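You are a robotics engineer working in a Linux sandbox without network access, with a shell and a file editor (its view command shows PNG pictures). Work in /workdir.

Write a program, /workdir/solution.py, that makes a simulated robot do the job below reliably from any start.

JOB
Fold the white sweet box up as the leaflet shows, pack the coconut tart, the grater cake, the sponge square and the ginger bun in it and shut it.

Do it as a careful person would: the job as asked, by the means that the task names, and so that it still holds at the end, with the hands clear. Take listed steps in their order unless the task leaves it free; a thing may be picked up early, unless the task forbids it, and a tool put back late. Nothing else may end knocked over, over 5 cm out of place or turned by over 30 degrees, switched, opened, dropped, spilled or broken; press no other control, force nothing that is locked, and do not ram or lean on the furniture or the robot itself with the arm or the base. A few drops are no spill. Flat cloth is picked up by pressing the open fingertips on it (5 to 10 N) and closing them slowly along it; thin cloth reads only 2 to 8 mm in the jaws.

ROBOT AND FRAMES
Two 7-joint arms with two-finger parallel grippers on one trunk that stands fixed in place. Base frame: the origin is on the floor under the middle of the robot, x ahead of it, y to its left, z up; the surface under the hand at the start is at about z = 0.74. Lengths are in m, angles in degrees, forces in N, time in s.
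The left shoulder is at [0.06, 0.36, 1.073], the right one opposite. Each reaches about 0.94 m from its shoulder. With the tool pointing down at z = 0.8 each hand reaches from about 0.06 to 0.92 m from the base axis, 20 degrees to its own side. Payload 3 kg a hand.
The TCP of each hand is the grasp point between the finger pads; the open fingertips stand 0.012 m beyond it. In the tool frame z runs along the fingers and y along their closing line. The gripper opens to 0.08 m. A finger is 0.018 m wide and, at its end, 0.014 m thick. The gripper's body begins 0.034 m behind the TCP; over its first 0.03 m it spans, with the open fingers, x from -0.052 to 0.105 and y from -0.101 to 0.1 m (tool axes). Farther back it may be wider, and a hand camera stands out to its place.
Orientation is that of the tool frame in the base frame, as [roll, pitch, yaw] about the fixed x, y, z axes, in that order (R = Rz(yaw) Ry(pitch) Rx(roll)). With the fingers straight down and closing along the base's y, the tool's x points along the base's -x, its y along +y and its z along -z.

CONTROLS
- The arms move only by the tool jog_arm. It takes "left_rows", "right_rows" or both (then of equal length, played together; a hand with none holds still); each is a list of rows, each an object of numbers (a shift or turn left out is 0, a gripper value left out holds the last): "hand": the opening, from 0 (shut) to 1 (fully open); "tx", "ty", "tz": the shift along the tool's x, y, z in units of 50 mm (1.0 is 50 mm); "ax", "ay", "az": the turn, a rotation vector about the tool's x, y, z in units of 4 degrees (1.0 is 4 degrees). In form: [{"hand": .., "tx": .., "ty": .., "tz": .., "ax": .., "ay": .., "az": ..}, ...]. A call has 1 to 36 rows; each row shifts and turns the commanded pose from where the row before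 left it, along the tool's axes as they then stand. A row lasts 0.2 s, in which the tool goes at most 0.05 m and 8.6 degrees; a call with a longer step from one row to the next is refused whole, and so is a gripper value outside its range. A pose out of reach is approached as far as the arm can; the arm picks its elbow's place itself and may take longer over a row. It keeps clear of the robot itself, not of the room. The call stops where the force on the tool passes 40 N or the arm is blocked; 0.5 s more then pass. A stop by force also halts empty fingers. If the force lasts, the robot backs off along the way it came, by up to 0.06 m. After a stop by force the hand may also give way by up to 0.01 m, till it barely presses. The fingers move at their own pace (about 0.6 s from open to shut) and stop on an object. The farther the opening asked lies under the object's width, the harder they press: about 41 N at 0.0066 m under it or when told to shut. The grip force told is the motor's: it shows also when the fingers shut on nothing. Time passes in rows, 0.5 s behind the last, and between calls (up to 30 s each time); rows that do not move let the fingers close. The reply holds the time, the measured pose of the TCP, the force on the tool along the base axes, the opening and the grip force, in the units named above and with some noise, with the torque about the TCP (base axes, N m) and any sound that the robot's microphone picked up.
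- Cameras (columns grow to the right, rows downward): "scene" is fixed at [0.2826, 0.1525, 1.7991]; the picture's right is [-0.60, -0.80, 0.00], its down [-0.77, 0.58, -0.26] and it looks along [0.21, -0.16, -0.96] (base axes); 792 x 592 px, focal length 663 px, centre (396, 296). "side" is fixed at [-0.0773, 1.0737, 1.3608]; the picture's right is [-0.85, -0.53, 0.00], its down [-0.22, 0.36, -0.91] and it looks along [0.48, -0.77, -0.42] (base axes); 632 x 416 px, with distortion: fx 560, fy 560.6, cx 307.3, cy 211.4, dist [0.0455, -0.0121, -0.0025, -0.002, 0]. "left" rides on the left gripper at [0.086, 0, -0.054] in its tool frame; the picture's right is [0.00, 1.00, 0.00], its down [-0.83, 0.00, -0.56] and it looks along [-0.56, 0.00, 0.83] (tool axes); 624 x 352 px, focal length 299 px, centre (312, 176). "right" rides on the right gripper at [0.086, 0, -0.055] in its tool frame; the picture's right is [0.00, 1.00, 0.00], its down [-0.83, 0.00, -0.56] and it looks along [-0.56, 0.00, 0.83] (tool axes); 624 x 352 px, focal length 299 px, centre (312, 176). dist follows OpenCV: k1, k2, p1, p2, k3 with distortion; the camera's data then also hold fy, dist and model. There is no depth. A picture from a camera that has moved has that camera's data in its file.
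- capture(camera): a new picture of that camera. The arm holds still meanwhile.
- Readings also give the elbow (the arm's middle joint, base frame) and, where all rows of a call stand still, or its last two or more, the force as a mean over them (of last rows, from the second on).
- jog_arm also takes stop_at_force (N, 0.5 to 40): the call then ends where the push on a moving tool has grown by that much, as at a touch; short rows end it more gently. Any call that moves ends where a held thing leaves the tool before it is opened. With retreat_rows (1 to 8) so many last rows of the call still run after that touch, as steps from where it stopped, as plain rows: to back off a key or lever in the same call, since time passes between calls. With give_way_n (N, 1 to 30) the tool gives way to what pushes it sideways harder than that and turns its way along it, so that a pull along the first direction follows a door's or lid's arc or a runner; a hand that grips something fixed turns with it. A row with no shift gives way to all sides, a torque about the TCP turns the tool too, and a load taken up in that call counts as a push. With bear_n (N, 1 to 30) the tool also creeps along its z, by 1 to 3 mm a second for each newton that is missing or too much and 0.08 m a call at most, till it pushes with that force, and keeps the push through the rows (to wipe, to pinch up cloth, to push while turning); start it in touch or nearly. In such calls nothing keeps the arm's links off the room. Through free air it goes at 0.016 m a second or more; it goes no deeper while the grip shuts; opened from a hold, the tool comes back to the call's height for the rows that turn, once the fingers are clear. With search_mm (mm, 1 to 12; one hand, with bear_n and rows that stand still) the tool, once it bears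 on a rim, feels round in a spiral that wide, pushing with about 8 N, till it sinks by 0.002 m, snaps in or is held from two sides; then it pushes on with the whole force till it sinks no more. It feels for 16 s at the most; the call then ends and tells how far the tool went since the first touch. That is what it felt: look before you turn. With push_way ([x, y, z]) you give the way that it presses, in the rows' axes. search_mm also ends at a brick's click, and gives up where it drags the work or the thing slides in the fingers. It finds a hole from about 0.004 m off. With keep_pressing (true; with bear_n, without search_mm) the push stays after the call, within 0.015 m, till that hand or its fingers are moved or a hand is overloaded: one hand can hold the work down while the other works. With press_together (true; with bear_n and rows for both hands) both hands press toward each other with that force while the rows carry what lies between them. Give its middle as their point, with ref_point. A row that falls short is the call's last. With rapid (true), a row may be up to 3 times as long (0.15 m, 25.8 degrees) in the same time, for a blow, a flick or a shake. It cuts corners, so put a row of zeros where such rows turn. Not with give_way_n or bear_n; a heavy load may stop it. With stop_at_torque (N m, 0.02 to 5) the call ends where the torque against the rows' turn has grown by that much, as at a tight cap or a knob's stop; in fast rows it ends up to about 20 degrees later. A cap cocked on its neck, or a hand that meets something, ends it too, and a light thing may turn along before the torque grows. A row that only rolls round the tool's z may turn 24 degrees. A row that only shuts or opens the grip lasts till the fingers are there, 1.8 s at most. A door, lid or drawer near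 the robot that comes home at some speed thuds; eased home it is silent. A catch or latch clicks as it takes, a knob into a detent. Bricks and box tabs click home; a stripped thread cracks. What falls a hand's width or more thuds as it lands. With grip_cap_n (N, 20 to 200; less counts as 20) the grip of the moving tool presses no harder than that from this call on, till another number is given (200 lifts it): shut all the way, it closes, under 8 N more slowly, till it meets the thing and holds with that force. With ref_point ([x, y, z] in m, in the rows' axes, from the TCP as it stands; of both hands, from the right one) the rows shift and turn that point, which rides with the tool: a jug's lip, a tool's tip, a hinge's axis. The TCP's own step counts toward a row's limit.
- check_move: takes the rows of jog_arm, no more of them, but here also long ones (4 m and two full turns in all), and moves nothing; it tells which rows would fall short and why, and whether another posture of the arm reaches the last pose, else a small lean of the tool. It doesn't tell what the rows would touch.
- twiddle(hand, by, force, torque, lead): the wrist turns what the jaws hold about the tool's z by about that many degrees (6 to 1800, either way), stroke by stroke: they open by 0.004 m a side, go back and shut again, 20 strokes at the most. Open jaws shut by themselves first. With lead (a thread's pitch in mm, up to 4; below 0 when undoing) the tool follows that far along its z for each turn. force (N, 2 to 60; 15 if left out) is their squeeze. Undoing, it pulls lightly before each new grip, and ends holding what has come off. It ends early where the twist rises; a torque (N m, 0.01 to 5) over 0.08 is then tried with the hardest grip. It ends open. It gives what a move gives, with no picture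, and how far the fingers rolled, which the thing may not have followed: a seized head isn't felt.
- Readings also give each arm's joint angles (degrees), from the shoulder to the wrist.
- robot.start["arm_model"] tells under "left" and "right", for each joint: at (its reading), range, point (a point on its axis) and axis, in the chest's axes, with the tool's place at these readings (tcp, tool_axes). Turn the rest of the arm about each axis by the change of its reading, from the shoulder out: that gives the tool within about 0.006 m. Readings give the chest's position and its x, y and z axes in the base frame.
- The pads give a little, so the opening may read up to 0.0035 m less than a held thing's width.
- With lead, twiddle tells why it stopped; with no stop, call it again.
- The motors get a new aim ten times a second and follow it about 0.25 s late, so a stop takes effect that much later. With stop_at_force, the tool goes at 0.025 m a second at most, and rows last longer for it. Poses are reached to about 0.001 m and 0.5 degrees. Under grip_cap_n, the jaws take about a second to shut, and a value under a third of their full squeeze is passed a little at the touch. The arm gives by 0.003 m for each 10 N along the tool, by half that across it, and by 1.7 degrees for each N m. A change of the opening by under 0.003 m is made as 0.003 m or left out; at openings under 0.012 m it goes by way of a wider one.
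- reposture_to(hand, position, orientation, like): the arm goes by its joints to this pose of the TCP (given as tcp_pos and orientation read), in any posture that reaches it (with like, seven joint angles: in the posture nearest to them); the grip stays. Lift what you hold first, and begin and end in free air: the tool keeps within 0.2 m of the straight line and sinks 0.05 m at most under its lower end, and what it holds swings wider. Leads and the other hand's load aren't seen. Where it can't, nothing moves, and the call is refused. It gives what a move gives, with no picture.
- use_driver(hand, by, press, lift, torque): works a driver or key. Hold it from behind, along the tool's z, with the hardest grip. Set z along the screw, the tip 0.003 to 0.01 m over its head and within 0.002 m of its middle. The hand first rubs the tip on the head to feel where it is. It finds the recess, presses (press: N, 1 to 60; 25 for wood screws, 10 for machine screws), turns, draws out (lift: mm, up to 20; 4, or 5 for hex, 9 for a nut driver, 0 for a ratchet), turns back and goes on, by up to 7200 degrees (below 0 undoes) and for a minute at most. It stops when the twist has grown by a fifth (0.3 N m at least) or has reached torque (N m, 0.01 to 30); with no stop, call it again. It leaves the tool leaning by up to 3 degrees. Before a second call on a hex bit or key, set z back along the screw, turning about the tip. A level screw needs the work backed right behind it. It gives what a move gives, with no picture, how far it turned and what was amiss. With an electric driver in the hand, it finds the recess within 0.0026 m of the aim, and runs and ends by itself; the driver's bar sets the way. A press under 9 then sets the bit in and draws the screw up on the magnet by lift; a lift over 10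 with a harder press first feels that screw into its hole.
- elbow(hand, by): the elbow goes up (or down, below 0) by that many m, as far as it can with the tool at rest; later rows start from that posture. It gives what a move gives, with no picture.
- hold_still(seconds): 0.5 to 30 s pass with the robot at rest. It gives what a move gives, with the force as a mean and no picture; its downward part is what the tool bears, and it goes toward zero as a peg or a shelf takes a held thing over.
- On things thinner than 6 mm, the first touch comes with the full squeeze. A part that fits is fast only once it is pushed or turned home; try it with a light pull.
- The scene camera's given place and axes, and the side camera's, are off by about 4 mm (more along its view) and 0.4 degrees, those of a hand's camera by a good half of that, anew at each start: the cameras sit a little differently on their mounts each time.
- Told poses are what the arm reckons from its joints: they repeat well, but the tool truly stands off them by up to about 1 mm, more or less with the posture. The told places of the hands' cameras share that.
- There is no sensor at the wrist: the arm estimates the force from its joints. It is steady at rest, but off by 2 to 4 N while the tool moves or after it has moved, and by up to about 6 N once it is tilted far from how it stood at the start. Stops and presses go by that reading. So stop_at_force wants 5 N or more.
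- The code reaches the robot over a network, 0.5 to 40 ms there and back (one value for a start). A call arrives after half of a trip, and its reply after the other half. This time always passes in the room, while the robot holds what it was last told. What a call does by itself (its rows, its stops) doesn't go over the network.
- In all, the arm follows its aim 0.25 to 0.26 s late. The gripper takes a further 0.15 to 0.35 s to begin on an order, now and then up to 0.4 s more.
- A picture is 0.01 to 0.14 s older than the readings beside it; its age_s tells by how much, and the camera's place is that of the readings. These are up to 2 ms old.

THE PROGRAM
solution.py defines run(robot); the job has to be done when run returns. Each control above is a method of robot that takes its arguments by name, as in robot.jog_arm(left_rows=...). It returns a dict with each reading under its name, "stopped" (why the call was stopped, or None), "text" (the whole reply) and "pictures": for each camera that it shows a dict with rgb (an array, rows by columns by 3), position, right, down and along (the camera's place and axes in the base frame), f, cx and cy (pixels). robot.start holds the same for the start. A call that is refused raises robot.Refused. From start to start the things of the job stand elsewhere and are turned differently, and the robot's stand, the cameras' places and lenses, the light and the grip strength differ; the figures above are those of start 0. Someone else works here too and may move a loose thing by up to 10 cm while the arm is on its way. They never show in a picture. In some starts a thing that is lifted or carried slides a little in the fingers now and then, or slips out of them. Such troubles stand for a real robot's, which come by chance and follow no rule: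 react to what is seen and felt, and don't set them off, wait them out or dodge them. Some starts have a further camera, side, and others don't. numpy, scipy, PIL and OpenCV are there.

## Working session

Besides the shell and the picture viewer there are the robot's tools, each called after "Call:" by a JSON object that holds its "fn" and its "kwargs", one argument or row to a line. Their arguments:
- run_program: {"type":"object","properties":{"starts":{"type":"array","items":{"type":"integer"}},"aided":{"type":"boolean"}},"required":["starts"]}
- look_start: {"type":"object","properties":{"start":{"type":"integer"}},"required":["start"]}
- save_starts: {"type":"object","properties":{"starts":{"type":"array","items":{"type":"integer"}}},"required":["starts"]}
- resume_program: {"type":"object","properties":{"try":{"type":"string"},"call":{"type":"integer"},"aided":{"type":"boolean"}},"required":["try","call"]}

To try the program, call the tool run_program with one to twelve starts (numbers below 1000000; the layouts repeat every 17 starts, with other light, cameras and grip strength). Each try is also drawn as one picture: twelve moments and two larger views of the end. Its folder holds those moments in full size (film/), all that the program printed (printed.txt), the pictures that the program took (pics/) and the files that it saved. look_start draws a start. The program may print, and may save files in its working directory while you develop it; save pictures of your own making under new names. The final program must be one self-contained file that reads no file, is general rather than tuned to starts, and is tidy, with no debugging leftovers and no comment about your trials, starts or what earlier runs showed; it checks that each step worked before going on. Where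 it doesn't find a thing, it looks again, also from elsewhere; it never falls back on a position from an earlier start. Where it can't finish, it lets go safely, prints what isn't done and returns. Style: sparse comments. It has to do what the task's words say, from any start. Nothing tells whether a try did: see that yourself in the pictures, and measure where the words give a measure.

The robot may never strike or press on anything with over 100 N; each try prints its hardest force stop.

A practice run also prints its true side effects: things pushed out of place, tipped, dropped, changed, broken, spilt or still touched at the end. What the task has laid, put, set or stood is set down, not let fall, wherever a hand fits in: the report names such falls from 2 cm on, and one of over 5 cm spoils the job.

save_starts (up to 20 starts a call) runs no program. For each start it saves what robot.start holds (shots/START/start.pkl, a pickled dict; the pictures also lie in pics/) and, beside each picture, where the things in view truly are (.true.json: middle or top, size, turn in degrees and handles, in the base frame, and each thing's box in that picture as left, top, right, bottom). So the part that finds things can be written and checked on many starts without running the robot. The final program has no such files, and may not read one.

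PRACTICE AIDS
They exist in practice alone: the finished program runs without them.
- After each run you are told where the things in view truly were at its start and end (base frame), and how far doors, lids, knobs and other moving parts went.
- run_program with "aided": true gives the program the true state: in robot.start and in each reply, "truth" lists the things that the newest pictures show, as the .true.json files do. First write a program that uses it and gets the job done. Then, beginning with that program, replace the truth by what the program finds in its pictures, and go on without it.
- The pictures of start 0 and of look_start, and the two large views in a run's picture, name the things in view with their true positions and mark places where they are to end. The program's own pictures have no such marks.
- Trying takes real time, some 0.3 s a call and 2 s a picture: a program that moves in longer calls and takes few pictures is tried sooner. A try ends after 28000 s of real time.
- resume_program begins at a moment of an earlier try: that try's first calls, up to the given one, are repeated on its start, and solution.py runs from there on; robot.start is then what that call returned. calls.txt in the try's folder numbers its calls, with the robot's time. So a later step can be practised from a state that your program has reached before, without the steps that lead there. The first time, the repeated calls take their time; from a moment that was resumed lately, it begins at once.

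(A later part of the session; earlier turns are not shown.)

```bash
cd /workdir; sed -n 420,800p src/d_steps.py
```

```text
        P = np.vstack([(C + np.roll(C, 1, 0) * t) / (1 + t) for C in corners(self.angles).values() for t in (0, 0.5, 2)])
        P = V(*spot[:2], self.table) + P @ Rz(spot[2]).T
        others = self.blocks(but=('tray', 'lid', *self.packed))
        x, low, high = self.top
        to_edge = min(P[:, 0].min() - x, P[:, 1].min() - low, high - P[:, 1].max())
        return min(block_gap(P, others).min(), overhang + to_edge)

    def room(self, spot, stages):
        """The least room that the arms would have for some stages with the box there; failing ones go to the front."""
        here, self.spot = self.spot, V(*spot)
        try:
            least = np.inf
            for stage in list(stages):
                least = min(least, (self.pair(stage)[0] if stage in PAIRS else self.choose(*SINGLES[stage])).room)
            return least
        except Trouble:
            stages.insert(0, stages.pop(stages.index(stage)))
            return 0
        finally:
            self.spot = here

    def slide_path(self, spot):
        """Spots on a way to another that keeps off other things, or None."""
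        least = min(self.clearance(self.spot), 12) - 3
        for via in ((self.spot + spot) / 2, V(*spot[:2], self.spot[2]), V(*self.spot[:2], spot[2]),
                    V(self.spot[0], spot[1], self.spot[2]), V(spot[0], *self.spot[1:])):
            way = [a + (b - a) * t for a, b in ((self.spot, via), (via, spot)) for t in (0.25, 0.5, 0.75, 1)]
            if min(map(self.clearance, way)) > least:
                return way
        return None

    def along(self, pose, spot):
        """Where a pose ends up when it goes with the box to another spot."""
        return self.local((V(*spot[:2], self.table) + Rz(spot[2]) @ pose[0], Rz(spot[2]) @ pose[1]))

    def make_room(self, best, *stages):
        """Move the box, if need be, to where the arms can do the first of the stages, and if possible all."""
        def fine(spot, stages, margin):
            return self.clearance(spot) > margin - 8 and self.room(spot, stages) > margin

        if fine(self.spot, [stages[0]], 10):
            return
        spots = V(*best) + grid(np.arange(-160, 101, 32), np.arange(-105, 211, 35), np.arange(-36, 37, 12))
        from_best, from_here = (np.linalg.norm((spots - s) * (1, 1, 3), axis=1) for s in (best, self.spot))
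        spots = spots[np.argsort(from_best + 0.2 * from_here)]
        spots = [spot for spot in spots if self.clearance(spot) > 12][:90]
        for wanted, margin, count in ((list(stages), 15, 20), ([stages[0]], 15, 45), ([stages[0]], 3, 90)):
            if margin < 10 and fine(self.spot, wanted, margin):
                return
            for spot in spots[:count]:
                if fine(spot, wanted, margin) and self.carry(spot):
                    return
        if self.room(self.spot, [stages[0]]) <= 0:
            raise Trouble('there is no room to go on')

    def carry(self, spot):
        """Slide the box to a spot by a side, or by its front wall once that is made; False if there is no way."""
        way, walled = self.slide_path(spot), self.angles['front'] > 80
        if walled:
            handles = {key: (poses[1], tipped(poses[1], 3, 3)) for key, poses in tray_ways().items()}
        else:
            handles = {(s, r): (g, moved(g, dz=1.5)) for s in SIDES for a in [self.angles[SIDES[s] + ' side']] if a > 50
                       for r in ROLLS for g in [side(s, r, 40).pinch(a, 14)]}
        try:
            plan = way and self.choose({key: from_above(g) + [self.along(up, s) for s in way[1::2]]
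                                        for key, (g, up) in handles.items()})
        except Trouble:
            return False
        if not plan:
            return False
        log(self.n, 'carry', self.spot, spot)  #D
        hand, (g, up) = self.arrive(plan), handles[plan.key]
        self.seize(hand, g, 9 if walled else 2)
        self.go(hand, up, *[self.along(up, s) for s in way], self.along(g, spot), step=14, turn=3)
        self.spot = V(*spot)
        self.note_box()
        self.let_go(hand)
        self.look(hand, 'scene')
        return True

    def nudge(self):
        """Push the flat blank by an edge to where its far side can be folded."""
        stages, least = ['far flip', 'stroke'], min(self.clearance(self.spot, 200), 12) - 3
        for reach in (30, 55, 80, 110, 150):
            for yaw, edge in ((0, (130, 65)), (-90, (0, -191)), (180, (-130, 65)), (90, (0, 338))):
                d = Rz(yaw)[:, 0]
                spot = self.spot - reach * self.axes @ d
                if self.clearance(spot, 130) < least or self.room(spot, stages) < 15:
                    continue
                push = {(lean, r): [foot(*(edge + d[:2] * (9 + k)), z, tool(yaw, lean, r), 76)
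                                    for k, z in ((10, 70), (10, 5), (10, 0), (-reach, 0))]
                        for lean in (0, -12) for r in ROLLS}
                try:
                    plan = self.choose(push)
                except Trouble:
                    continue
                log(self.n, 'nudge', yaw, reach)  #D
                hand = self.arrive(plan)
                self.grip(hand, 76)
                self.go(hand, plan.poses[1])
                self.go(hand, plan.poses[2], step=3)
                self.go(hand, plan.poses[3], step=6)
                self.st('nudged', hand)  #D
                self.spot = self.spot - reach * self.axes @ d
                self.go(hand, moved(self.pose(hand), *(5 * d[:2]), 5), moved(self.pose(hand), dz=70))
                return self.look(hand, 'scene')


# ---------------------------------------------------------------- the job

# where both arms reach best: for the tray's walls, for the lid, and for shutting
TRAY_SPOT, LID_SPOT, SHUT_SPOT = (560, 200, 4), (575, 195, 2), (560, 120, 20)
TRIES = 4


class Job(Hands):
    def __init__(self, robot):
        super().__init__(robot)
        self.done, self.packed, self.worked = set(), set(), ()
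        self.outlooks = cycle([(560, 250, -150), (640, 380, -60), (520, 130, -300)])

    def once(self, step, *args):
        if (step.__name__, *args) not in self.done:
            log(self.n, '==', step.__name__, *args, 't=%.0f' % self.last['t'])  #D
            step(*args)
            self.done.add((step.__name__, *args))
            self.worked, self.barred = (), {hand: [] for hand in HANDS}

    def overlook(self, hand, x, y, distance):
        """Bring a hand's camera high over a place on the table."""
        self.start(self.choose({0: [self.local(gaze((x, y, self.table), 0, distance, 18))]}, [hand]))

    def survey(self):
        """Find the table, what stands on it and the blank; each further look is from other places."""
        self.park_both()
        views = [self.view('scene')]
        for x, *ys in islice(self.outlooks, 2):
            for hand, y in zip(HANDS, ys):
                self.overlook(hand, x, y, 500)
            views += [self.view(hand) for hand in HANDS]
            self.find_top(views)
            if self.find_leaflet(views) & self.find_board(views):
                break
        self.search_box(self.blind(views), (self.top[0] - 20, 800), (-100, 500), (-75, 75))
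        self.note_box()
        close = views[:1]
        for hand, v in zip(HANDS, (140, -140)):
            for yaws in ((-80, -55, -30), (0, 25), (80, 55, 110)):
                with suppress(Trouble):
                    plan = self.choose({(yaw, lean): [gaze((80, v, 0), yaw, d, lean) for d in (330, 150)]
                                        for yaw in yaws for lean in (0, 20, -12)}, [hand])
                    close.append(self.view(self.start(plan)))
                    self.go(hand, plan.poses[1])
                    close.append(self.view(hand))
                    self.go(hand, plan.poses[0])
        if self.fit(self.blind(close)) < 0.7:
            raise Trouble('the blank was not found')
        self.learn(1)
        self.doubt = dict.fromkeys(CREASES, 0.7)
        self.note_box()
        for name in SWEETS:
            self.find_sweet(views, name)

    def lift_far_side(self):
        if self.room(self.spot, ['far flip', 'stroke']) < 8:
            self.nudge()
        self.hold_down('stroke')
        hand, roll = self.begin(stroke_ways())
        for push in (4.4, 5.4, 3.2, 6, 4.8):
            held = self.stroke(hand, side(1, roll, 25), 53, push)
            self.expect('far side', 22 if held else 4)
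            self.look(hand, self.holder, loose=['far side'])
            if self.angles['far side'] > 14:
                return self.let_go(self.holder)
        raise Trouble('the far side slips off the pad')

    def fold_side(self, s):
        name = SIDES[s] + ' side'
        self.worked = ['far side', name]
        if self.angles[name] < 12:
            self.lift_far_side() if s > 0 else self.lift_near_side()
        hand, (roll, top) = self.begin(flip_ways(s))
        a, depth = self.flip(hand, side(s, roll), self.angles[name])
        self.expect(name, self.bend(hand, side(s, roll), a, top, depth))
        self.check(name, 52, 100, hand, 'scene')

    def lift_near_side(self):
        self.make_room(TRAY_SPOT, 'tilt', 'near flip', 'back', 'front', 'lid')
        self.hold_down('tilt', 0)
        hand, roll = self.begin(tilt_ways())
        crease = side(1, roll, 22)
        self.seize(hand, crease.pinch(70), opening=40)
        self.swing(hand, crease, 70, 90)
        self.go(hand, *[tilted(crease, t) for t in span(0, 48, 8)], step=10)
        self.wait(3)
        self.st('tilt', *HANDS)  #D
        self.feel(hand)
        self.go(hand, *[tilted(crease, t) for t in span(48, 24, 8)], step=15)
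        holder = self.holder
        self.shift(holder, dz=30, step=6)
        self.shift(holder, -30, -60, 50)
        self.holder = None
        self.go(hand, tilted(crease, 12), tilted(crease, 2), step=15)
        self.go(hand, tilted(crease, 0), step=3)
        self.swing(hand, crease, 90, 70)
        self.let_go(hand)
        self.expect('near side', 20)
        self.check('near side', 12, 45, *CAMERAS)
        self.make_room(TRAY_SPOT, 'near flip', 'back', 'front', 'lid')

    def fold_back_corners(self):
        self.make_room(TRAY_SPOT, 'back', 'front', 'lid')
        self.hold_down('back', 78, 9)
        for s in SIDES:
            self.once(self.overfold_side, s)
        for s in SIDES:
            self.once(self.fold_ear, s, 1)
        self.let_go(self.holder)

    def overfold_side(self, s):
        """Push a side so far over that it rests upright."""
        name = SIDES[s] + ' side'
        self.worked, start = [name], min(self.angles[name] + 18, 89)
        ways = overfold_ways(s, start)
        hand, yaw = self.begin(ways)
        self.grip(hand, 0)
        self.go(hand, ways[yaw][1], step=25)
        self.go(hand, *[overfold_pose(s, yaw, a) for a in span(start - 10, 146, 10)], step=10)
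        for a in span(146, 167, 2.5):
            if self.lag(hand)[2] < 8.3 and self.height(hand) > 34.8:
                self.go(hand, overfold_pose(s, yaw, a))
        self.wait(4)
        self.st('over', hand)  #D
        height = self.height(hand)
        back = [overfold_pose(s, yaw, a) for a in span(160, 88, 10)]
        self.go(hand, *back, moved(back[-1], 8 * s), step=15)
        self.shift(hand, dz=60)
        self.expect(name, 86)
        for end in ENDS.values():
            self.expect(f'{SIDES[s]} {end} ear', -10, 6)
        self.check(name, 76, 100, hand, self.holder)
        if height > 36.5:
            raise Trouble(f'the {name} did not go far enough over')

    def fold_ear(self, s, e):
        name, top = f'{SIDES[s]} {ENDS[e]} ear', EAR_TOP[e]
        self.worked = [name]
        a = self.angles[name]
        hand, (roll, upright) = self.begin(ear_ways(s, e, a, self.angles[SIDES[s] + ' side']))

        def turn(a, b):
            self.go(hand, *[ear_pose(s, e, roll, c, upright) for c in span(a, b, 8)], turn=8.3)

        self.seize(hand, ear_pose(s, e, roll, a, upright), opening=36)
        turn(a - 5, top)
        self.wait(3)
        self.st('ear', hand)  #D
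        self.feel(hand)
        turn(top, 0.59 * top)
        self.let_go(hand, 60)
        self.expect(name, 0.59 * top - 3)
        self.check(name, 0.59 * top - 18, 0.59 * top + 15, hand, self.holder)

    def fold_front(self):
        self.make_room(TRAY_SPOT, 'front', 'lid')
        self.hold_down('front', depth=7)
        for s in SIDES:
            self.once(self.fold_ear, s, -1)
        if self.angles['front'] < 22:
            self.raise_front()
        self.worked = ['front', 'top', 'inner', 'far front ear', 'near front ear']
        front, bend = self.angles['front'], self.angles['top'] + self.angles['inner']
        hand, roll = self.roll_front(front, bend) if front < 80 and bend < 98 else self.gather_front()
        try:
            self.lock_front(hand, roll)
        except Trouble:
            # the strip springs back and would wedge between half-open jaws
            self.angles.update(front=50, top=48, inner=60)
            self.grip(hand, 36)
            self.go(hand, front_wall(roll, -55, 16), width=76, step=8)
            raise
        self.let_go(hand, 100)
        for name in (*self.worked, 'far side', 'near side'):
            self.expect(name, 89.5, 1)

    def bend_strip(self, hand, roll):
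        """Lift the strip by its end and bend it far back while the wall still lies on the table."""
        crease = front_end(roll)
        for _ in range(6):
            if self.angles['top'] + self.angles['inner'] > 16:
                break
            held = self.stroke(hand, crease, 68)
            self.expect('top', 21 if held else 4)
            self.expect('inner', 1 if held else 0, 1)
            self.look(hand, self.holder, loose=['top'])
        else:
            raise Trouble('the front strip slips off the pad')
        self.flip(hand, crease, self.angles['top'] + self.angles['inner'])
        self.lead(hand, roll, FLIPPED, TOP_SET, FLIPPED)
        self.grip(hand, 32)
        self.angles.update(front=0, top=54, inner=6)

    def raise_front(self):
        """Stand the wall up by its strip; only a deep grip bears the twist."""
        self.worked = ['front', 'top']
        hand, roll = self.begin(front_ways())
        if self.angles['top'] + self.angles['inner'] < 45:
            self.bend_strip(hand, roll)
        start = V(self.angles['front'], self.angles['top'] + self.angles['inner'], 0, 25)
        self.seize(hand, end_pose(roll, *start))
        self.lead(hand, roll, start, WALL_SET, EASED)
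        self.let_go(hand, 64)
        for name, a in (('front', 35), ('top', 46), ('inner', 5), ('far side', 84), ('near side', 84),
                        ('far front ear', 62), ('near front ear', 62)):
            self.expect(name, a, 4)
        self.check('front', 22, 70, *CAMERAS, loose=['top'])

    def lead(self, hand, roll, start, bent, end):
        """Bend the held strip, let its creases take a set and ease it back."""
        for a, b, pause in ((start, bent, 3), (bent, end, 0.5)):
            self.go(hand, *[end_pose(roll, *(a + (b - a) * t)) for t in span(0, 1, 0.085)], step=8, turn=5)
            self.wait(pause)
            self.st('led', hand)  #D
            self.feel(hand, slant=8)

    def ease(self, hand, pose, width=None):
        """Push the strip to a pose; where it catches on the ears, let them slip back and push again."""
        for _ in range(4):
            self.go(hand, pose, width=width, step=6, turn=4)
            self.st('roll', hand)  #D
            if self.lag(hand)[2] < 7.5:
                return
            self.shift(hand, 0, -8, 12, step=6)
            self.st('eased', hand)  #D
        raise Trouble('the strip catches on the ears')

    def roll_front(self, front, bend):
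        ways = roll_ways(front, bend)
        hand, roll = self.begin(ways)
        self.grip(hand, 52)
        self.go(hand, ways[roll][1], step=20)
        for stage in ROLL_OVER:
            if sum(stage) > front + bend:
                self.ease(hand, roll_pose(roll, *stage))
        for v, z, width, lean in HOOK_DOWN:
            self.ease(hand, hook_pose(roll, v, z, width, lean), width)
        return hand, roll

    def gather_front(self):
        ways = gather_ways()
        hand, roll = self.begin(ways)
        self.grip(hand, 76)
        self.go(hand, *ways[roll][1:3], step=8)
        self.st('gather', hand)  #D
        for width, z, lean in ((62, 40, 12), (48, 38, 10), (36, 30, 0)):
            self.go(hand, hook_pose(roll, -91, z, width, lean), width=width, step=5)
            self.st('gather', hand)  #D
        return hand, roll

    def lock_front(self, hand, roll):
        """Pinch the wall together; held lightly, its tabs stand over their slots, and the palm presses them home."""
        self.go(hand, front_wall(roll, -74, 17), step=4)
        self.st('hooked', hand)  #D
        self.let_go(self.holder)
        for z in (16, 11, 10, 10, 10, 10, 10, 10):
            self.go(hand, front_wall(roll, -83.5, z), step=3)
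            self.grip(hand, 0)
            self.wait(2)
            self.st('pinched', hand)  #D
            self.feel(hand, 8, 25)
            shut = self.width(hand) < 10.5
            self.grip(hand, self.width(hand) + 5)
            if shut:
                break
        for width in (8.3, 7.8, 7.2, 8.6, 6.5, 8, 5.5, 7.5, 9, 7):
            self.go(hand, front_wall(roll, -83.5, 12), step=3)
            self.grip(hand, width)
            self.wait(1)
            self.st('light', hand)  #D
            for z in (8, 5, 3, 1):
                if self.lag(hand)[2] < 7:
```

```bash
cd /workdir; sed -n 800,1150p src/d_steps.py; cat src/e_run.py src/t_all.py src/t_drop.py
```

```text
                if self.lag(hand)[2] < 7:
                    self.go(hand, front_wall(roll, -83.5, z), step=3)
            self.st('palm', hand)  #D
            self.grip(hand, 14)
            if self.clicks >= 2:
                break
        else:
            raise Trouble('the tabs do not click')
        self.go(hand, front_wall(roll, -83.5, 0), step=3)
        self.st('top', hand)  #D

    def fold_lid_parts(self):
        self.make_room(LID_SPOT, 'lid', 'bend')
        plan = self.pair('lid')[0]
        hand, self.grasp = self.arrive(plan), plan.poses[1]
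        self.seize(hand, self.grasp, 9, 34)
        self.holder = hand
        try:
            self.once(self.fold_flap)
            for s in SIDES:
                self.once(self.fold_wing, s)
            self.raise_lid(100)
        except Trouble:
            self.let_go(OTHER[hand])
            if self.width(hand) > 5:
                self.go(hand, self.grasp, step=8, turn=4)
            raise
        self.let_go(hand)

    def tip(self, a, b):
        self.go(self.holder, *[tipped(self.grasp, t, t if max(a, b) > 15 else 1) for t in span(a - 0.1, b, 5)], turn=4)

    def fold_flap(self):
        """Stand the back wall up by the flap; lay it down again to bend the flap over."""
        self.worked = ['back', 'lid', 'flap']
        back, lid, bend = (self.angles[name] for name in self.worked)
        tip = max(0, 30 - back - lid)
        back -= tip / 10
        hand, roll = self.begin(flap_ways(back, lid, bend, tip))
        crease = flap(roll)
        self.tip(0, tip)
        self.seize(hand, flap_pose(roll, back, lid, bend, tip), opening=76, back=50)
        steps, start = span(0, 1, 0.05), V(back, lid, bend)
        self.move({self.holder: [tipped(self.grasp, tip * (1 - t), tip * (1 - t)) for t in steps],
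                   hand: [flap_pose(roll, *(start + (UPRIGHT - start) * t), tip * (1 - t)) for t in steps]}, step=20)
        self.wait(1)
        self.st('back up', *HANDS)  #D
        self.feel(hand)
        self.go(hand, *[flap_pose(roll, *(UPRIGHT * (1 - t) + V(0, 0, 70 * t))) for t in steps[:-1]], step=20)
        self.go(hand, crease.pinch(70, 15), step=6)
        self.swing(hand, crease, 70, 122, 15)
        self.st('122', *HANDS)  #D
        self.feel(hand)
        self.shift(hand, dz=-4, step=3)
        self.go(hand, crease.lay(124, -32, 3, 8, 25), width=8, step=3)
        self.go(hand, crease.lay(132, -31, 4, 8, 28), crease.lay(142, -26, 5, 8, 29), step=3)
        self.go(hand, crease.lay(150, -12, 5, 16, 29), *[crease.lay(a, 0, 4, 16, 29) for a in span(150, 170, 6)],
                width=16, step=4)
        self.wait(4)
        self.st('flat', hand)  #D
        self.go(hand, *[crease.lay(a, 0, 0, 16, 29) for a in span(170, 135, 12)], step=6)
        self.shift(hand, dz=100, step=15)
        for name, a in (('flap', 100), ('back', 4), ('lid', 0)):
            self.expect(name, a, 4)
        self.check('flap', 88, 125, hand, 'scene')

    def fold_wing(self, s):
        """With the tray tipped the wing is off the table; the jaws close on it as the tray comes down."""
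        name = SIDES[s] + ' wing'
        self.worked = [name]
        hand, roll = self.begin(wing_ways(s))
        crease = wing(s, roll)
        pinch = crease.pinch(70, 15)
        self.grip(hand, 50)
        self.tip(0, 12)
        self.go(hand, moved(pinch, 16 * s, 0, 70), moved(pinch, 16 * s), step=15)
        self.go(hand, moved(pinch, 8 * s), step=4)
        self.go(hand, moved(pinch, 4 * s), width=28, step=3)
        self.st('half', hand)  #D
        self.move({self.holder: [self.grasp], hand: [pinch]}, step=6, turn=4, widths={hand: 0})
        self.wait(0.5)
        self.st('down', *HANDS)  #D
        self.feel(hand)
        self.expect(name, self.bend(hand, crease, 70, 122, 15))
        self.check(name, 58, 100, hand, 'scene')

    def raise_lid(self, top):
        """Push the lid up from behind, let its creases take a set and ease it back."""
        self.worked = ['back', 'lid']
        total = self.angles['back'] + self.angles['lid']
        tip = 30 if total < 22 else 0
        start = total - 22 if tip else total - 12
        ways = raise_ways(start, tip, top)
        hand, _ = self.begin(ways)
        self.grip(hand, 0)
        if tip:
            self.tip(0, tip)
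        self.go(hand, behind(start, tip), step=20)
        self.go(hand, *[behind(a, tip) for a in span(start, total + 8, 5)], step=15)
        if tip:
            self.move({self.holder: [tipped(self.grasp, t, t) for t in span(tip, 0, 4)],
                       hand: [behind(total + 45 - t * 37 / tip, t) for t in span(tip, 0, 4)]}, step=15)
        self.go(hand, *[behind(a) for a in span(total + 8 + 37 * bool(tip), top, 6)], step=15)
        self.wait(4)
        self.st('raised', *HANDS)  #D
        rest = 0.75 * top - 38
        self.go(hand, *[behind(a) for a in span(top, rest - 10, 6)], step=15)
        self.shift(hand, dv=75, dz=30)
        self.expect('back', 0.75 * rest, 6)
        self.expect('lid', 0.25 * rest, 6)
        self.check('back', 15, 90, 'scene', hand, self.holder, loose=['lid'])

    def bend_lid(self):
        self.make_room(SHUT_SPOT, 'bend', 'pack', 'shut')
        plan = self.pair('bend')[0]
        hand = self.arrive(plan)
        self.grip(hand, 40)
        self.go(hand, moved(plan.poses[1], dz=6))
        self.holder = hand
        self.go(hand, moved(plan.poses[1], dz=-4), step=3)
        self.st('rim', hand)  #D
        self.raise_lid(135)
        self.let_go(hand)
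        self.make_room(SHUT_SPOT, 'shut', 'pack')
        self.make_room(SHUT_SPOT, 'pack', 'shut')

    def grasps(self, name):
        """The yaws at which the open fingers come down round a sweet clear of the other sweets and of the walls."""
        point, turn = self.sweets[name]
        others, gaps = [self.things[other] for other in self.sweets if other != name], {}
        for yaw in turn + np.arange(0, 360, 45 if SWEETS[name][1] is BROWN else 90):
            tips = point + grid((-9, 9), (-48, -34, 34, 48), [12]) @ Rz(yaw).T
            beyond = (np.abs((tips - self.origin) @ self.axes)[:, :2] - (81.5, 84)).max(1)
            gaps[yaw - self.spot[2]] = min(block_gap(tips, others).min(), np.abs(beyond).min() - 3)
        return [yaw for yaw, gap in gaps.items() if gap > min(max(gaps.values()) - 1, 6)]

    def pack_way(self, name, grasp, lean, place):
        """The poses that take a sweet to its place, low but for a hop over the wall; `grasp` is squared to its sides."""
        point, turn = self.sweets[name]
        u, v, z = self.local((point, np.eye(3)))[0]
        if SWEETS[name][1] is not BROWN:
            grasp += (turn - self.spot[2] - grasp + 45) % 90 - 45
        here, there = foot(u, v, z + 5 - lean / 10, tool(grasp, lean)), (V(*SWEETS[name][3], 20), tool(place))
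        outside = [p for p in np.linspace(there[0], here[0], 40) if np.abs(p[:2]).max() > 138]
        gate = (outside[0], there[1]) if outside else here
        hop = LOW_CARRY if self.in_box(point) else 80
        return [raised(here, 110), here, raised(here), raised(gate), raised(gate, hop), raised(there, hop), there]

    def pack_ways(self, name):
        """Ways to pack a sweet; the camera keeps off the lid."""
        inside, (u, v) = self.in_box(self.sweets[name][0]), SWEETS[name][3]
        places = [yaw for yaw in ((45, 225) if u * v > 0 else (135, -45)) if v < 0 or sind(yaw) > 0]
        grasps = [yaw for yaw in self.grasps(name) if not inside or sind(yaw) > -0.1]
        return {(grasp, lean, place): self.pack_way(name, grasp, lean, place)
                for lean in ((0,) if inside else (0, 20)) for grasp in grasps for place in places}

    def locate(self, name):
        """Find a sweet, from ever more places; the board and the other sweets may have been moved too."""
        self.things.pop(name, None)
        self.park_both()
        views = self.views(*CAMERAS)
        self.find_board(views)
        for other in set(self.sweets) - self.packed:
            self.find_sweet(views, other)
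        for hand, y in (('right', -200), ('left', 200), ('right', 100)):
            if self.find_sweet(views, name):
                return
            self.overlook(hand, 600, y, 450)
            views = self.views(hand)
        if not self.find_sweet(views, name):
            raise Trouble(f'the {name} was not found')

    def stays(self, hand, name, limit):
        """Look whether a sweet is still where it was."""
        was = self.sweets.pop(name)[0]
        return self.find_sweet(self.views(hand), name, was) and np.linalg.norm(self.sweets[name][0] - was) < limit

    def in_place(self, name):
        point = self.local((self.sweets[name][0], np.eye(3)))[0]
        return np.linalg.norm(point[:2] - SWEETS[name][3]) < 12

    def pack(self, name):
        """Look at a sweet from above and again from close by, then take it; two like looks from above also do."""
        before, laid = np.inf, False
        for _ in range(7):
            if name not in self.sweets:
                self.locate(name)
            if laid and self.in_place(name):
                return self.packed.add(name)
            plan = self.choose(self.pack_ways(name), near=('board', *SWEETS))
            hand = self.start(plan)
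            self.grip(hand, 68)
            if self.stays(hand, name, 12):
                log(self.n, 'sweet', self.sweet_error(name))  #D
                point, (above, *way) = self.sweets[name][0], self.pack_way(name, *plan.key)
                self.go(hand, above, moved(way[0], dz=24), step=18)
                if self.stays(hand, name, 6) or np.linalg.norm(point - before) < 4:
                    self.transfer(hand, name, *way)
                    laid = True
                else:
                    self.go(hand, above)
                before = point
        raise Trouble(f'the {name} does not stay put')

    def transfer(self, hand, name, grasp, lifted, gate, hop, over, place):
        """Take a sweet to its place and look whether it is there; if that is cut short, put it back."""
        self.go(hand, grasp, step=12)
        self.sweets.pop(name, None)
        home, self.laden = self.world(grasp), hand
        try:
            self.take(hand, name)
            self.go(hand, lifted, step=15)
            self.go(hand, gate, step=30)
            self.keep(hand, name)
            if self.look(*CAMERAS) > 20:
                raise Trouble('the box has been moved')
            self.go(hand, gate, hop, over, raised(over), step=22)
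            self.keep(hand, name)
            self.go(hand, moved(place, dz=8), step=18)
            self.go(hand, moved(place, dz=0.5), step=3)
            self.st('placed', hand)  #D
        except Trouble:
            if self.squeeze(hand) > 0.3:
                home = self.local(home)
                self.go(hand, raised(self.pose(hand), 80), raised(home, 80), home, step=15)
            raise
        finally:
            self.laden = None
            self.grip(hand, self.width(hand) + 14)
            self.go(hand, raised(self.pose(hand), 110), step=20)
        self.find_sweet(self.views(hand), name, self.world(place)[0])
        name in self.sweets and log(self.n, 'sweet', self.sweet_error(name))  #D

    def squeeze(self, hand):
        """The grip's force, as a mean of some readings."""
        return np.mean([self.call('hold_still', seconds=0.5)[hand + '_grip_force'] for _ in range(3)])

    def take(self, hand, name):
        """Close the jaws bit by bit till they hold the sweet too lightly to dent it."""
        for width in SWEETS[name][2]:
            self.grip(hand, width)
            self.wait(0.7)
            force = self.squeeze(hand)
            log(self.n, 'take', width, self.width(hand), force)  #D
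            if force > 0.5 and width < 50:
                break
        self.keep(hand, name)

    def keep(self, hand, name):
        force = self.squeeze(hand)
        log(self.n, 'keep', self.width(hand), force)  #D
        if force < 0.3:
            raise Trouble(f'the {name} is not between the jaws')

    def fold_lid_in(self):
        """Both hands press the wings in and take the lid down till the wings are inside the walls."""
        self.worked = ['back', 'lid', *WINGS]
        self.make_room(SHUT_SPOT, 'shut')
        self.park_both()
        self.peek(HANDS, (0, 130, 70), (20, -20, 50), 380)
        self.look(*CAMERAS, loose=['back', 'lid'])
        back, lid = self.angles['back'], self.angles['lid']
        plans = self.choose_pair('right', cheek_ways(-1, back, lid), cheek_ways(1, back, lid), together=True)
        self.start(plans[0])
        self.start(plans[1], True)
        if self.look(*CAMERAS) > 20:
            raise Trouble('the box has been moved')

        def both(stages, **pace):
            ways = {plan.hand: [cheek(s, *stage, plan.key) for stage in stages] for s, plan in zip((-1, 1), plans)}
            self.move(ways, **pace)

        back, lid = self.angles['back'], self.angles['lid']
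        both([(back, lid, 115)], widths=dict.fromkeys(HANDS, 0), step=15)
        both([(back, lid, 96)], step=10)
        both([(back, lid, 77.5)], step=3)
        self.st('squeezed', *HANDS)  #D
        for stage in LID_PATH:
            if sum(stage) > back + lid + 8:
                both([(*stage, 77.5)], step=8)
                self.st('path', *HANDS)  #D
        self.wait(6)
        self.st('set', *HANDS)  #D
        both([(*LID_PATH[-1], 100)], step=5)
        self.move({hand: [moved(self.pose(hand), dz=70)] for hand in HANDS})
        for name, a in (('back', 90), ('lid', 72), ('far wing', 88), ('near wing', 88)):
            self.expect(name, a, 5)
        self.look(*CAMERAS, loose=WINGS)
        if min(self.angles[name] for name in WINGS) < 76:
            raise Trouble('a wing is outside its wall')
        self.check('lid', 52, 180, loose=['back'], views=self.all_round())

    def shut_lid(self):
        self.worked, lid = ['lid'], min(self.angles['lid'], 85)
        hand, yaw = self.begin(press_ways(lid))
        self.grip(hand, 0)
        self.go(hand, moved(lid_press(lid, yaw), dz=12), step=20)
        self.go(hand, *[lid_press(a, yaw) for a in span(lid - 4, 91.5, 4)], step=3)
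        self.wait(4)
        self.st('pressed', hand)  #D
        self.shift(hand, dz=80)
        self.expect('lid', 90)
        self.expect('flap', 92)
        self.check('lid', 84, 180, self.peek(HANDS, (0, -30, 40), (20, 40, 0, -20, 160), 240, (-25, -15)), 'scene')

    def steps(self):
        return {'finding the blank': [self.survey],
                **{f'folding the {name} side': [self.fold_side, s] for s, name in SIDES.items()},
                'folding the back ears': [self.fold_back_corners],
                'rolling the front wall over': [self.fold_front],
                'folding the back wall, the flap and the wings': [self.fold_lid_parts],
                'bending the lid': [self.bend_lid],
                **{f'packing the {name}': [self.pack, name] for name in SWEETS},
                'tucking the wings in': [self.fold_lid_in],
                'shutting the lid': [self.shut_lid]}

    def recover(self):
        """Let go, and find out how things stand now."""
        if self.done:
            self.look(views=self.all_round(), loose=self.worked)
        else:
            self.withdraw()

    def attempt(self, label, step, *args):
        """Try a step till it is done, or till it has failed some times at the same point."""
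        failures = []
        while failures.count(len(self.done)) < TRIES:
            try:
                if failures:
                    self.recover()
                self.once(step, *args)
                return True
            except Trouble as trouble:
                print(f'While {label}: {trouble}')
                log(self.n, 'TROUBLE', trouble)  #D
                self.st('halt', *HANDS)  #D
                failures.append(len(self.done))
        return False

    def work(self):
        steps = self.steps()
        for label, step in list(steps.items()):
            if not self.attempt(label, *step):
                break
            del steps[label]
        with suppress(Trouble):
            self.withdraw()
        print('Not done: ' + '; '.join(steps) if steps else 'Done.')


def run(robot):
    Job(robot).work()
class Halt(Exception): pass
def halt(*a,**k): raise Halt
TRIES=1
RESUME=None
def run(robot):
    b=Bot(robot); b.note(robot.start)
    if RESUME:
        import base64
        n,blob=RESUME; st,aim,*_=pickle.loads(base64.b64decode(blob)); b.n=n
        for k,v in st.items(): setattr(b,k,v)
        if b.holder:
            h=b.holder; p,R=b.aim[h]; b.aim[h]=aim[h]
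        prep(b)
    if TRIES==1: b.withdraw=lambda: None
    with suppress(Halt): b.work()
    log('END t=%.0f pics %d'%(b.last['t'],b.pics))
def prep(b): pass

TRIES=4
def truth_line(s,name):
    T=s.truth.get(name)
    return (name,name in s.seen,s.axes.T@(1000*V(*T['centre'])-s.origin),{k:T[k] for k in ('yaw','tilt','size','foot_top_z')},'boxyaw %.0f'%s.spot[2])
class Dropped(Exception): pass
def drop(s,name,u,v,yaw,z=80):
    def transfer(hand,name,grasp,lifted,gate,hop,over,place):
        s.go(hand,grasp,step=12); s.sweets.pop(name,None); s.take(hand,name)
        s.go(hand,lifted,raised(lifted,90),step=15)
        R=min((tool(yaw+k) for k in (0,90,180,270)),key=lambda R:Rotation.from_matrix(R.T@over[1]).magnitude())
        s.go(hand,(V(u,v,90),R),(V(u,v,z),R),step=25)
        s.grip(hand,70); s.wait(2); s.shift(hand,dz=60); s.things.pop(name,None)
        raise Dropped
    s.transfer=transfer
    with suppress(Dropped): s.pack(name)
    del s.transfer
def drops(s):
    for name,args in DROPS.items(): drop(s,name,*args)
    views=s.all_round()
    for name in DROPS: log(s.n,'DROPPED',*truth_line(s,name))
    s.look(views=views)
    log('views',[v.n for v in views])
    for name in DROPS:
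        p=s.axes.T@(1000*V(*s.truth[name]['centre'])-s.origin)
        vs=[]
        for yaws in ((-60,-90),(0,20),(70,100)):
            with suppress(Trouble): vs+=s.views(s.peek(HANDS,p,yaws,230))
        log('close',name,[v.n for v in vs])
    s.withdraw()
    pickle.dump((s.state(),s.aim,{k:x for k,x in s.last.items() if k not in ('pictures','text','truth')}),open(f'state{s.n}.pkl','wb'))
    pickle.dump({n:s.truth[n] for n in SWEETS},open('sweets.pkl','wb'))
    log('STATE',s.n)
Bot.work=drops
```

```bash
cd /workdir; cat src/ends.py src/dbg.py; python src/ends.py 166; ls runs | grep ^166; cat /tmp/fal.py; cat /tmp/sheet.py; cat src/off.py
```

```text
import sys,glob,cv2,numpy as np
ims=[]
for d in sorted(glob.glob(f'/workdir/runs/{sys.argv[1]}_*')):
    f=sorted([p for p in glob.glob(d+'/pics/*.png') if 'scene' not in p and 'side' not in p.split('/')[-1]],key=lambda p:int(p.split('/')[-1].split('_')[0]))[-1]
    im=cv2.imread(f); h,w=im.shape[:2]; im=cv2.resize(im[int(h*.12):int(h*.85),int(w*.25):int(w*.75)],(340,280))
    cv2.putText(im,d.split('start')[-1],(4,20),0,.7,(0,255,255),2); ims.append(im)
while len(ims)%4: ims.append(ims[0]*0)
cv2.imwrite('/tmp/m.png',np.vstack([np.hstack(ims[i:i+4]) for i in range(0,len(ims),4)]))

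import pickle,time,copy
np.set_printoptions(suppress=True, precision=1, linewidth=200)
LOG=open('log.txt','w')
def log(*a): print(*a,file=LOG,flush=True)
SHORT={'right side':'RS','left side':'LS','right back ear':'RB','left back ear':'LB','right front ear':'RF','left front ear':'LF','front wall':'FW','wall top':'WT','inner wall':'IW','back wall':'BW','lid':'LID','lid flap':'FL','right lid wing':'RW','left lid wing':'LW'}
MINE={'far side':'RS','near side':'LS','far back ear':'RB','near back ear':'LB','far front ear':'RF','near front ear':'LF','front':'FW','top':'WT','inner':'IW','back':'BW','lid':'LID','flap':'FL','far wing':'RW','near wing':'LW'}
KEEP=('casts','spot','angles','doubt','fix','trust','things','top','sweets','table','done','packed','holder','clicks','grasp','worked')
CHEAT=False; PEEK=()
class Debug:
    truth={}; seen=set(); n=0; pics=0
    def note(s,rep):
        if rep.get('truth'):
            s.seen=set()
            for t in rep['truth']: s.truth[t['name']]=t; s.seen.add(t['name'])
    def call(s,name,**kw):
        try: rep=super().call(name,**kw)
        except Trouble as t: s.n+=1; log(s.n,'REFUSED',t); raise
        s.n+=1; s.note(rep)
        extra=[l for l in rep['text'].split('\n') if l.strip() and not l.startswith(('t:','left_','right_','chest','stopped','left joints','right joints','picture','stops so far'))]
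        if name=='capture': extra=[]; s.rep=rep; s.pics+=1
        if extra or rep['stopped']: log(s.n,name,'TEXT',extra,'STOP',rep['stopped'])
        if name=='reposture_to':
            d=np.abs(s.joints(kw['hand'])-kw['like']).max()
            if d>8: log(s.n,'repost',kw['hand'],s.joints(kw['hand']),V(*kw['like']))
        return rep
    def state(s): return copy.deepcopy({k:getattr(s,k) for k in KEEP if hasattr(s,k)})
    def view(s,camera):
        v=super().view(camera); v.n=s.n
        pic=dict(s.rep['pictures'][camera]); pic['rgb']=cv2.imencode('.png',pic['rgb'])[1]
        pickle.dump(({k:x for k,x in s.last.items() if k not in ('pictures','text','truth')},camera,pic),open(f'v{s.n}.pkl','wb'))
        return v
    def true_angles(s): return {m:s.truth[k]['now'] for m,c in MINE.items() for k in ['white sweet box '+{v:k for k,v in SHORT.items()}[c]] if k in s.seen}
    def true_frame(s):
        B=s.truth['white sweet box']; x,y=np.array(B['centre'][:2])*1000; yaw=B['yaw']; ys=[]
        for a,b_,off in (('left side','right side',0),('front wall','back wall',-90)):
            a,b_='white sweet box '+a,'white sweet box '+b_
            if a in s.seen and b_ in s.seen:
                d=np.array(s.truth[b_]['pivot'])-s.truth[a]['pivot']; ys.append(np.degrees(np.arctan2(d[1],d[0]))+off)
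        return V(x,y,np.mean([yaw]+[q for q in ys if abs(q-yaw)<1]))
    def fit(s,views,*a,**k):
        s.used=views; s.share=super().fit(views,*a,**k); return s.share
    def errs(s,loose=()):
        T=s.true_angles()
        e='' if 'white sweet box' not in s.seen else s.spot-s.true_frame()
        return f"sh{s.share:.2f} {s.spot.round()} err{e} "+' '.join(f"{MINE[c]}={a:.0f}"+(f"({T[c]:.0f})" if c in T else '')+(f"~{s.spread[c]:.1f}" if c in loose else '') for c,a in s.angles.items() if c in loose or abs(a-T.get(c,a))>4)
    def look(s,*hands,loose=(),views=None):
        st=s.state(); t=time.process_time(); views=views or s.views(*hands)
        pickle.dump((st,[v.n for v in views],loose,s.true_angles(),s.true_frame() if 'white sweet box' in s.seen else None),open(f'look{s.n}.pkl','wb'))
        try: d=super().look(*hands,loose=loose,views=views)
        except Trouble:
            log(s.n,'LOOK FAILED',s.errs(loose)); d=0
            if not CHEAT: raise
        log(s.n,'look',''.join(v.camera[0] for v in views),'d%.0f'%d,s.errs(loose),'%.1fs'%(time.process_time()-t))
        if CHEAT:
            for k,a in s.true_angles().items():
                if abs(a-s.angles[k])>9: log('  CHEAT',k); s.angles[k]=a
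            if 'white sweet box' in s.seen and np.abs((s.spot-s.true_frame())*(1,1,2)).max()>4: log('  CHEAT spot'); s.spot=s.true_frame(); d=0
        return d
    def st(s,tag,*hs):
        if tag in PEEK: s.cap('scene')
        B=s.truth.get('white sweet box')
        bx='' if B is None else f"box{s.axes.T@(np.array(B['centre'])*1000-s.origin)} {B['yaw']-s.spot[2]:.0f} t{B['tilt']}"
        log(s.n,tag,*[f"{h[0]}{s.local(s.true(h,s.measured(h)))[0].round()} e{s.lag(h)} w{s.width(h):.1f}/{s.last[h+'_grip_force']:.0f}" for h in hs],' '.join(f"{SHORT[k[16:]]}{'' if k in s.seen else '?'}={t['now']:.{int(abs(t['now'])<4)}f}" for k,t in s.truth.items() if 'now' in t and abs(t['now'])>.3),bx)
    def hold_down(s,*a,**k):
        if not s.holder: super().hold_down(*a,**k)
    def cap(s,c): return s.call('capture',camera=c)['pictures'][c]
    def start(s,plan,busy=False):
        log(s.n,'plan',plan.hand[0],plan.key,'room %.0f'%plan.room)
        return super().start(plan,busy)
    def sweet_error(s,name):
        p,y=s.sweets[name]; T=s.truth.get(name)
        return (name,s.local((p,np.eye(3)))[0])+((p[:2]-1000*V(*T['centre'][:2]),round((y-T['yaw']+45)%90-45),T['centre'][2],T.get('tilt')) if name in s.seen else ())
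    def once(s,step,*args):
        pickle.dump((s.state(),s.aim,{k:x for k,x in s.last.items() if k not in ('pictures','text','truth')}),open(f'state{s.n}.pkl','wb')); super().once(step,*args)
    def make_room(s,*a):
        if s.holder: return
        t=time.process_time(); super().make_room(*a); log(s.n,'make_room',a[1],'%.1fs'%(time.process_time()-t))
class Bot(Debug,Job): pass
166_start101
166_start104
166_start119
166_start120
166_start122
166_start123
166_start125
166_start136
166_start137
166_start139
import sys,re; sys.path.insert(0,'/workdir/src')
import off
from off import *
off.log=lambda *a: print(*a)
for d in sys.argv[1:]:
    L=open(d+'/log.txt').read(); n=int(re.search(r'STATE (\d+)',L)[1]); T=pickle.load(open(d+'/sweets.pkl','rb'))
    far=eval(re.search(r'^views (.*)',L,re.M)[1])
    for name,vs in re.findall(r'^close (.*) (\[.*\])',L,re.M):
        b=at_state(d,n)
        for o in SWEETS:
            b.things.pop(o,None)
            if o!=name: b.things[o]=(1000*V(*T[o]['centre']),np.eye(3),V(23,23,10))
        c=1000*V(*T[name]['centre']); t=time.time()
        r=b.find_fallen(b.blind([load_view(b,d,k) for k in far]),name)
        r2=b.find_fallen(b.blind([load_view(b,d,k) for k in eval(vs)]),name,r[0] if r else c)
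        print(name,'true tilt',T[name]['tilt'],*[x and (x[0]-c,round(x[1]-b.spot[2])%360,round(x[2])) for x in (r,r2)],'%.1fs'%(time.time()-t))
import sys,pickle,cv2,numpy as np
d=sys.argv[1]; ims=[]
for n in sys.argv[2:]:
    last,camera,pic=pickle.load(open(f'{d}/v{n}.pkl','rb')); im=cv2.imdecode(pic['rgb'],1)[...,::-1]
    h,w=im.shape[:2]; im=cv2.resize(np.ascontiguousarray(im[:,w//2-int(h*.6):w//2+int(h*.6)]),(300,250)); cv2.putText(im,n,(4,20),0,.6,(0,255,255),2); ims.append(im)
while len(ims)%4: ims.append(ims[0]*0)
cv2.imwrite('/tmp/m.png',np.vstack([np.hstack(ims[i:i+4]) for i in range(0,len(ims),4)]))
import sys,pickle,time,json,os; sys.path.insert(0,'/workdir/dev')
os.environ['OPENBLAS_NUM_THREADS']='1'
from starts import truth
for f in ('a_core','b_box','c_sight','d_steps'):
    if os.path.exists(f'/workdir/src/{f}.py'): exec(compile(open(f'/workdir/src/{f}.py').read(),f'/workdir/src/{f}.py','exec'))
np.set_printoptions(suppress=True, precision=1, linewidth=200)
BOX=[(533,143,5),(382,224,-16),(517,191,50),(500,208,-7),(650,253,14),(615,233,-31),(603,341,6),(593,156,24),(594,172,26),(636,156,10),(635,219,5),(574,115,11),(570,195,19),(597,219,11),(564,172,41),(601,178,-2),(609,234,-19)]
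log=lambda *a: None
def bot(i,cls=None):
    class R:
        start=pickle.load(open(f'/workdir/shots/{i}/start.pkl','rb'))
        Refused=KeyError
        def capture(camera): return R.start
    return (cls or Eyes)(R)
def draw(b,view,rgb,k=2,reach=3):
    im=rgb[...,::-1].copy(); im[~view.clear]//=2; im=cv2.resize(im,None,fx=k,fy=k,interpolation=cv2.INTER_CUBIC)
    T=b.rim(np.r_[b.spot,list(b.angles.values())][None]); pts=np.einsum('nij,nkj->nki',T[0,RIM_PANEL],RIM)
    for P in b.solids(b.angles):
        n=len(P)//2; cv2.polylines(im,[np.int32((view.project(P[n:])[0]+.5)*k*8)],True,(255,200,0),1,cv2.LINE_AA,3)
    i,p,nr,sc,_=view.outline(pts,b.solids(b.angles))
    if len(i):
      m=view.edges(p,nr,np.clip(reach*sc,2,22))
      for q,n,d,s in zip(p,nr,m,sc):
        col=(255,0,255) if np.isnan(d) else (0,255,0) if abs(d/s)<2.5*np.hypot(.7,.5/s) else (0,255,255)
        cv2.circle(im,tuple(map(int,(q+.5+n*np.nan_to_num(d))*k)),2,col,-1)
    return im
import glob
def load_view(b,d,n):
    last,camera,pic=pickle.load(open(f'{d}/v{n}.pkl','rb')); pic=dict(pic); pic['rgb']=cv2.imdecode(pic['rgb'],1)
    class R:
        Refused=KeyError
        def capture(camera): return {**last,'text':'','pictures':{camera:pic}}
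    b.robot=R; v=b.view(camera); v.rgb=pic['rgb']; v.n=n; return v
def nums(d,pre='v'): return sorted(int(os.path.basename(f)[len(pre):-4]) for f in glob.glob(f'{d}/{pre}[0-9]*.pkl'))
def restore(st):
    b=bot(0,Job)
    for k,v in st.items(): setattr(b,k,v)
    b.fix={c:np.r_[f,np.zeros(13-len(f))] for c,f in b.fix.items()}
    return b
def show(b,views,k=1,cols=2,reach=3,out='/tmp/m.png'):
    ims=[draw(b,v,v.rgb,k,reach) for v in views]; H=max(a.shape[0] for a in ims); W=max(a.shape[1] for a in ims)
    ims=[cv2.copyMakeBorder(a,0,H-a.shape[0],0,W-a.shape[1],0) for a in ims]
    while len(ims)%cols: ims.append(ims[0]*0)
    cv2.imwrite(out,np.vstack([np.hstack(ims[i:i+cols]) for i in range(0,len(ims),cols)]))
def at_state(d,n):
    st,aim,*last=pickle.load(open(f'{d}/state{n}.pkl','rb')); b=restore(st)
    if last: b.last=last[0]
    else: load_view(b,d,max(k for k in nums(d) if k<=n))
    b.aim=aim; return b
```

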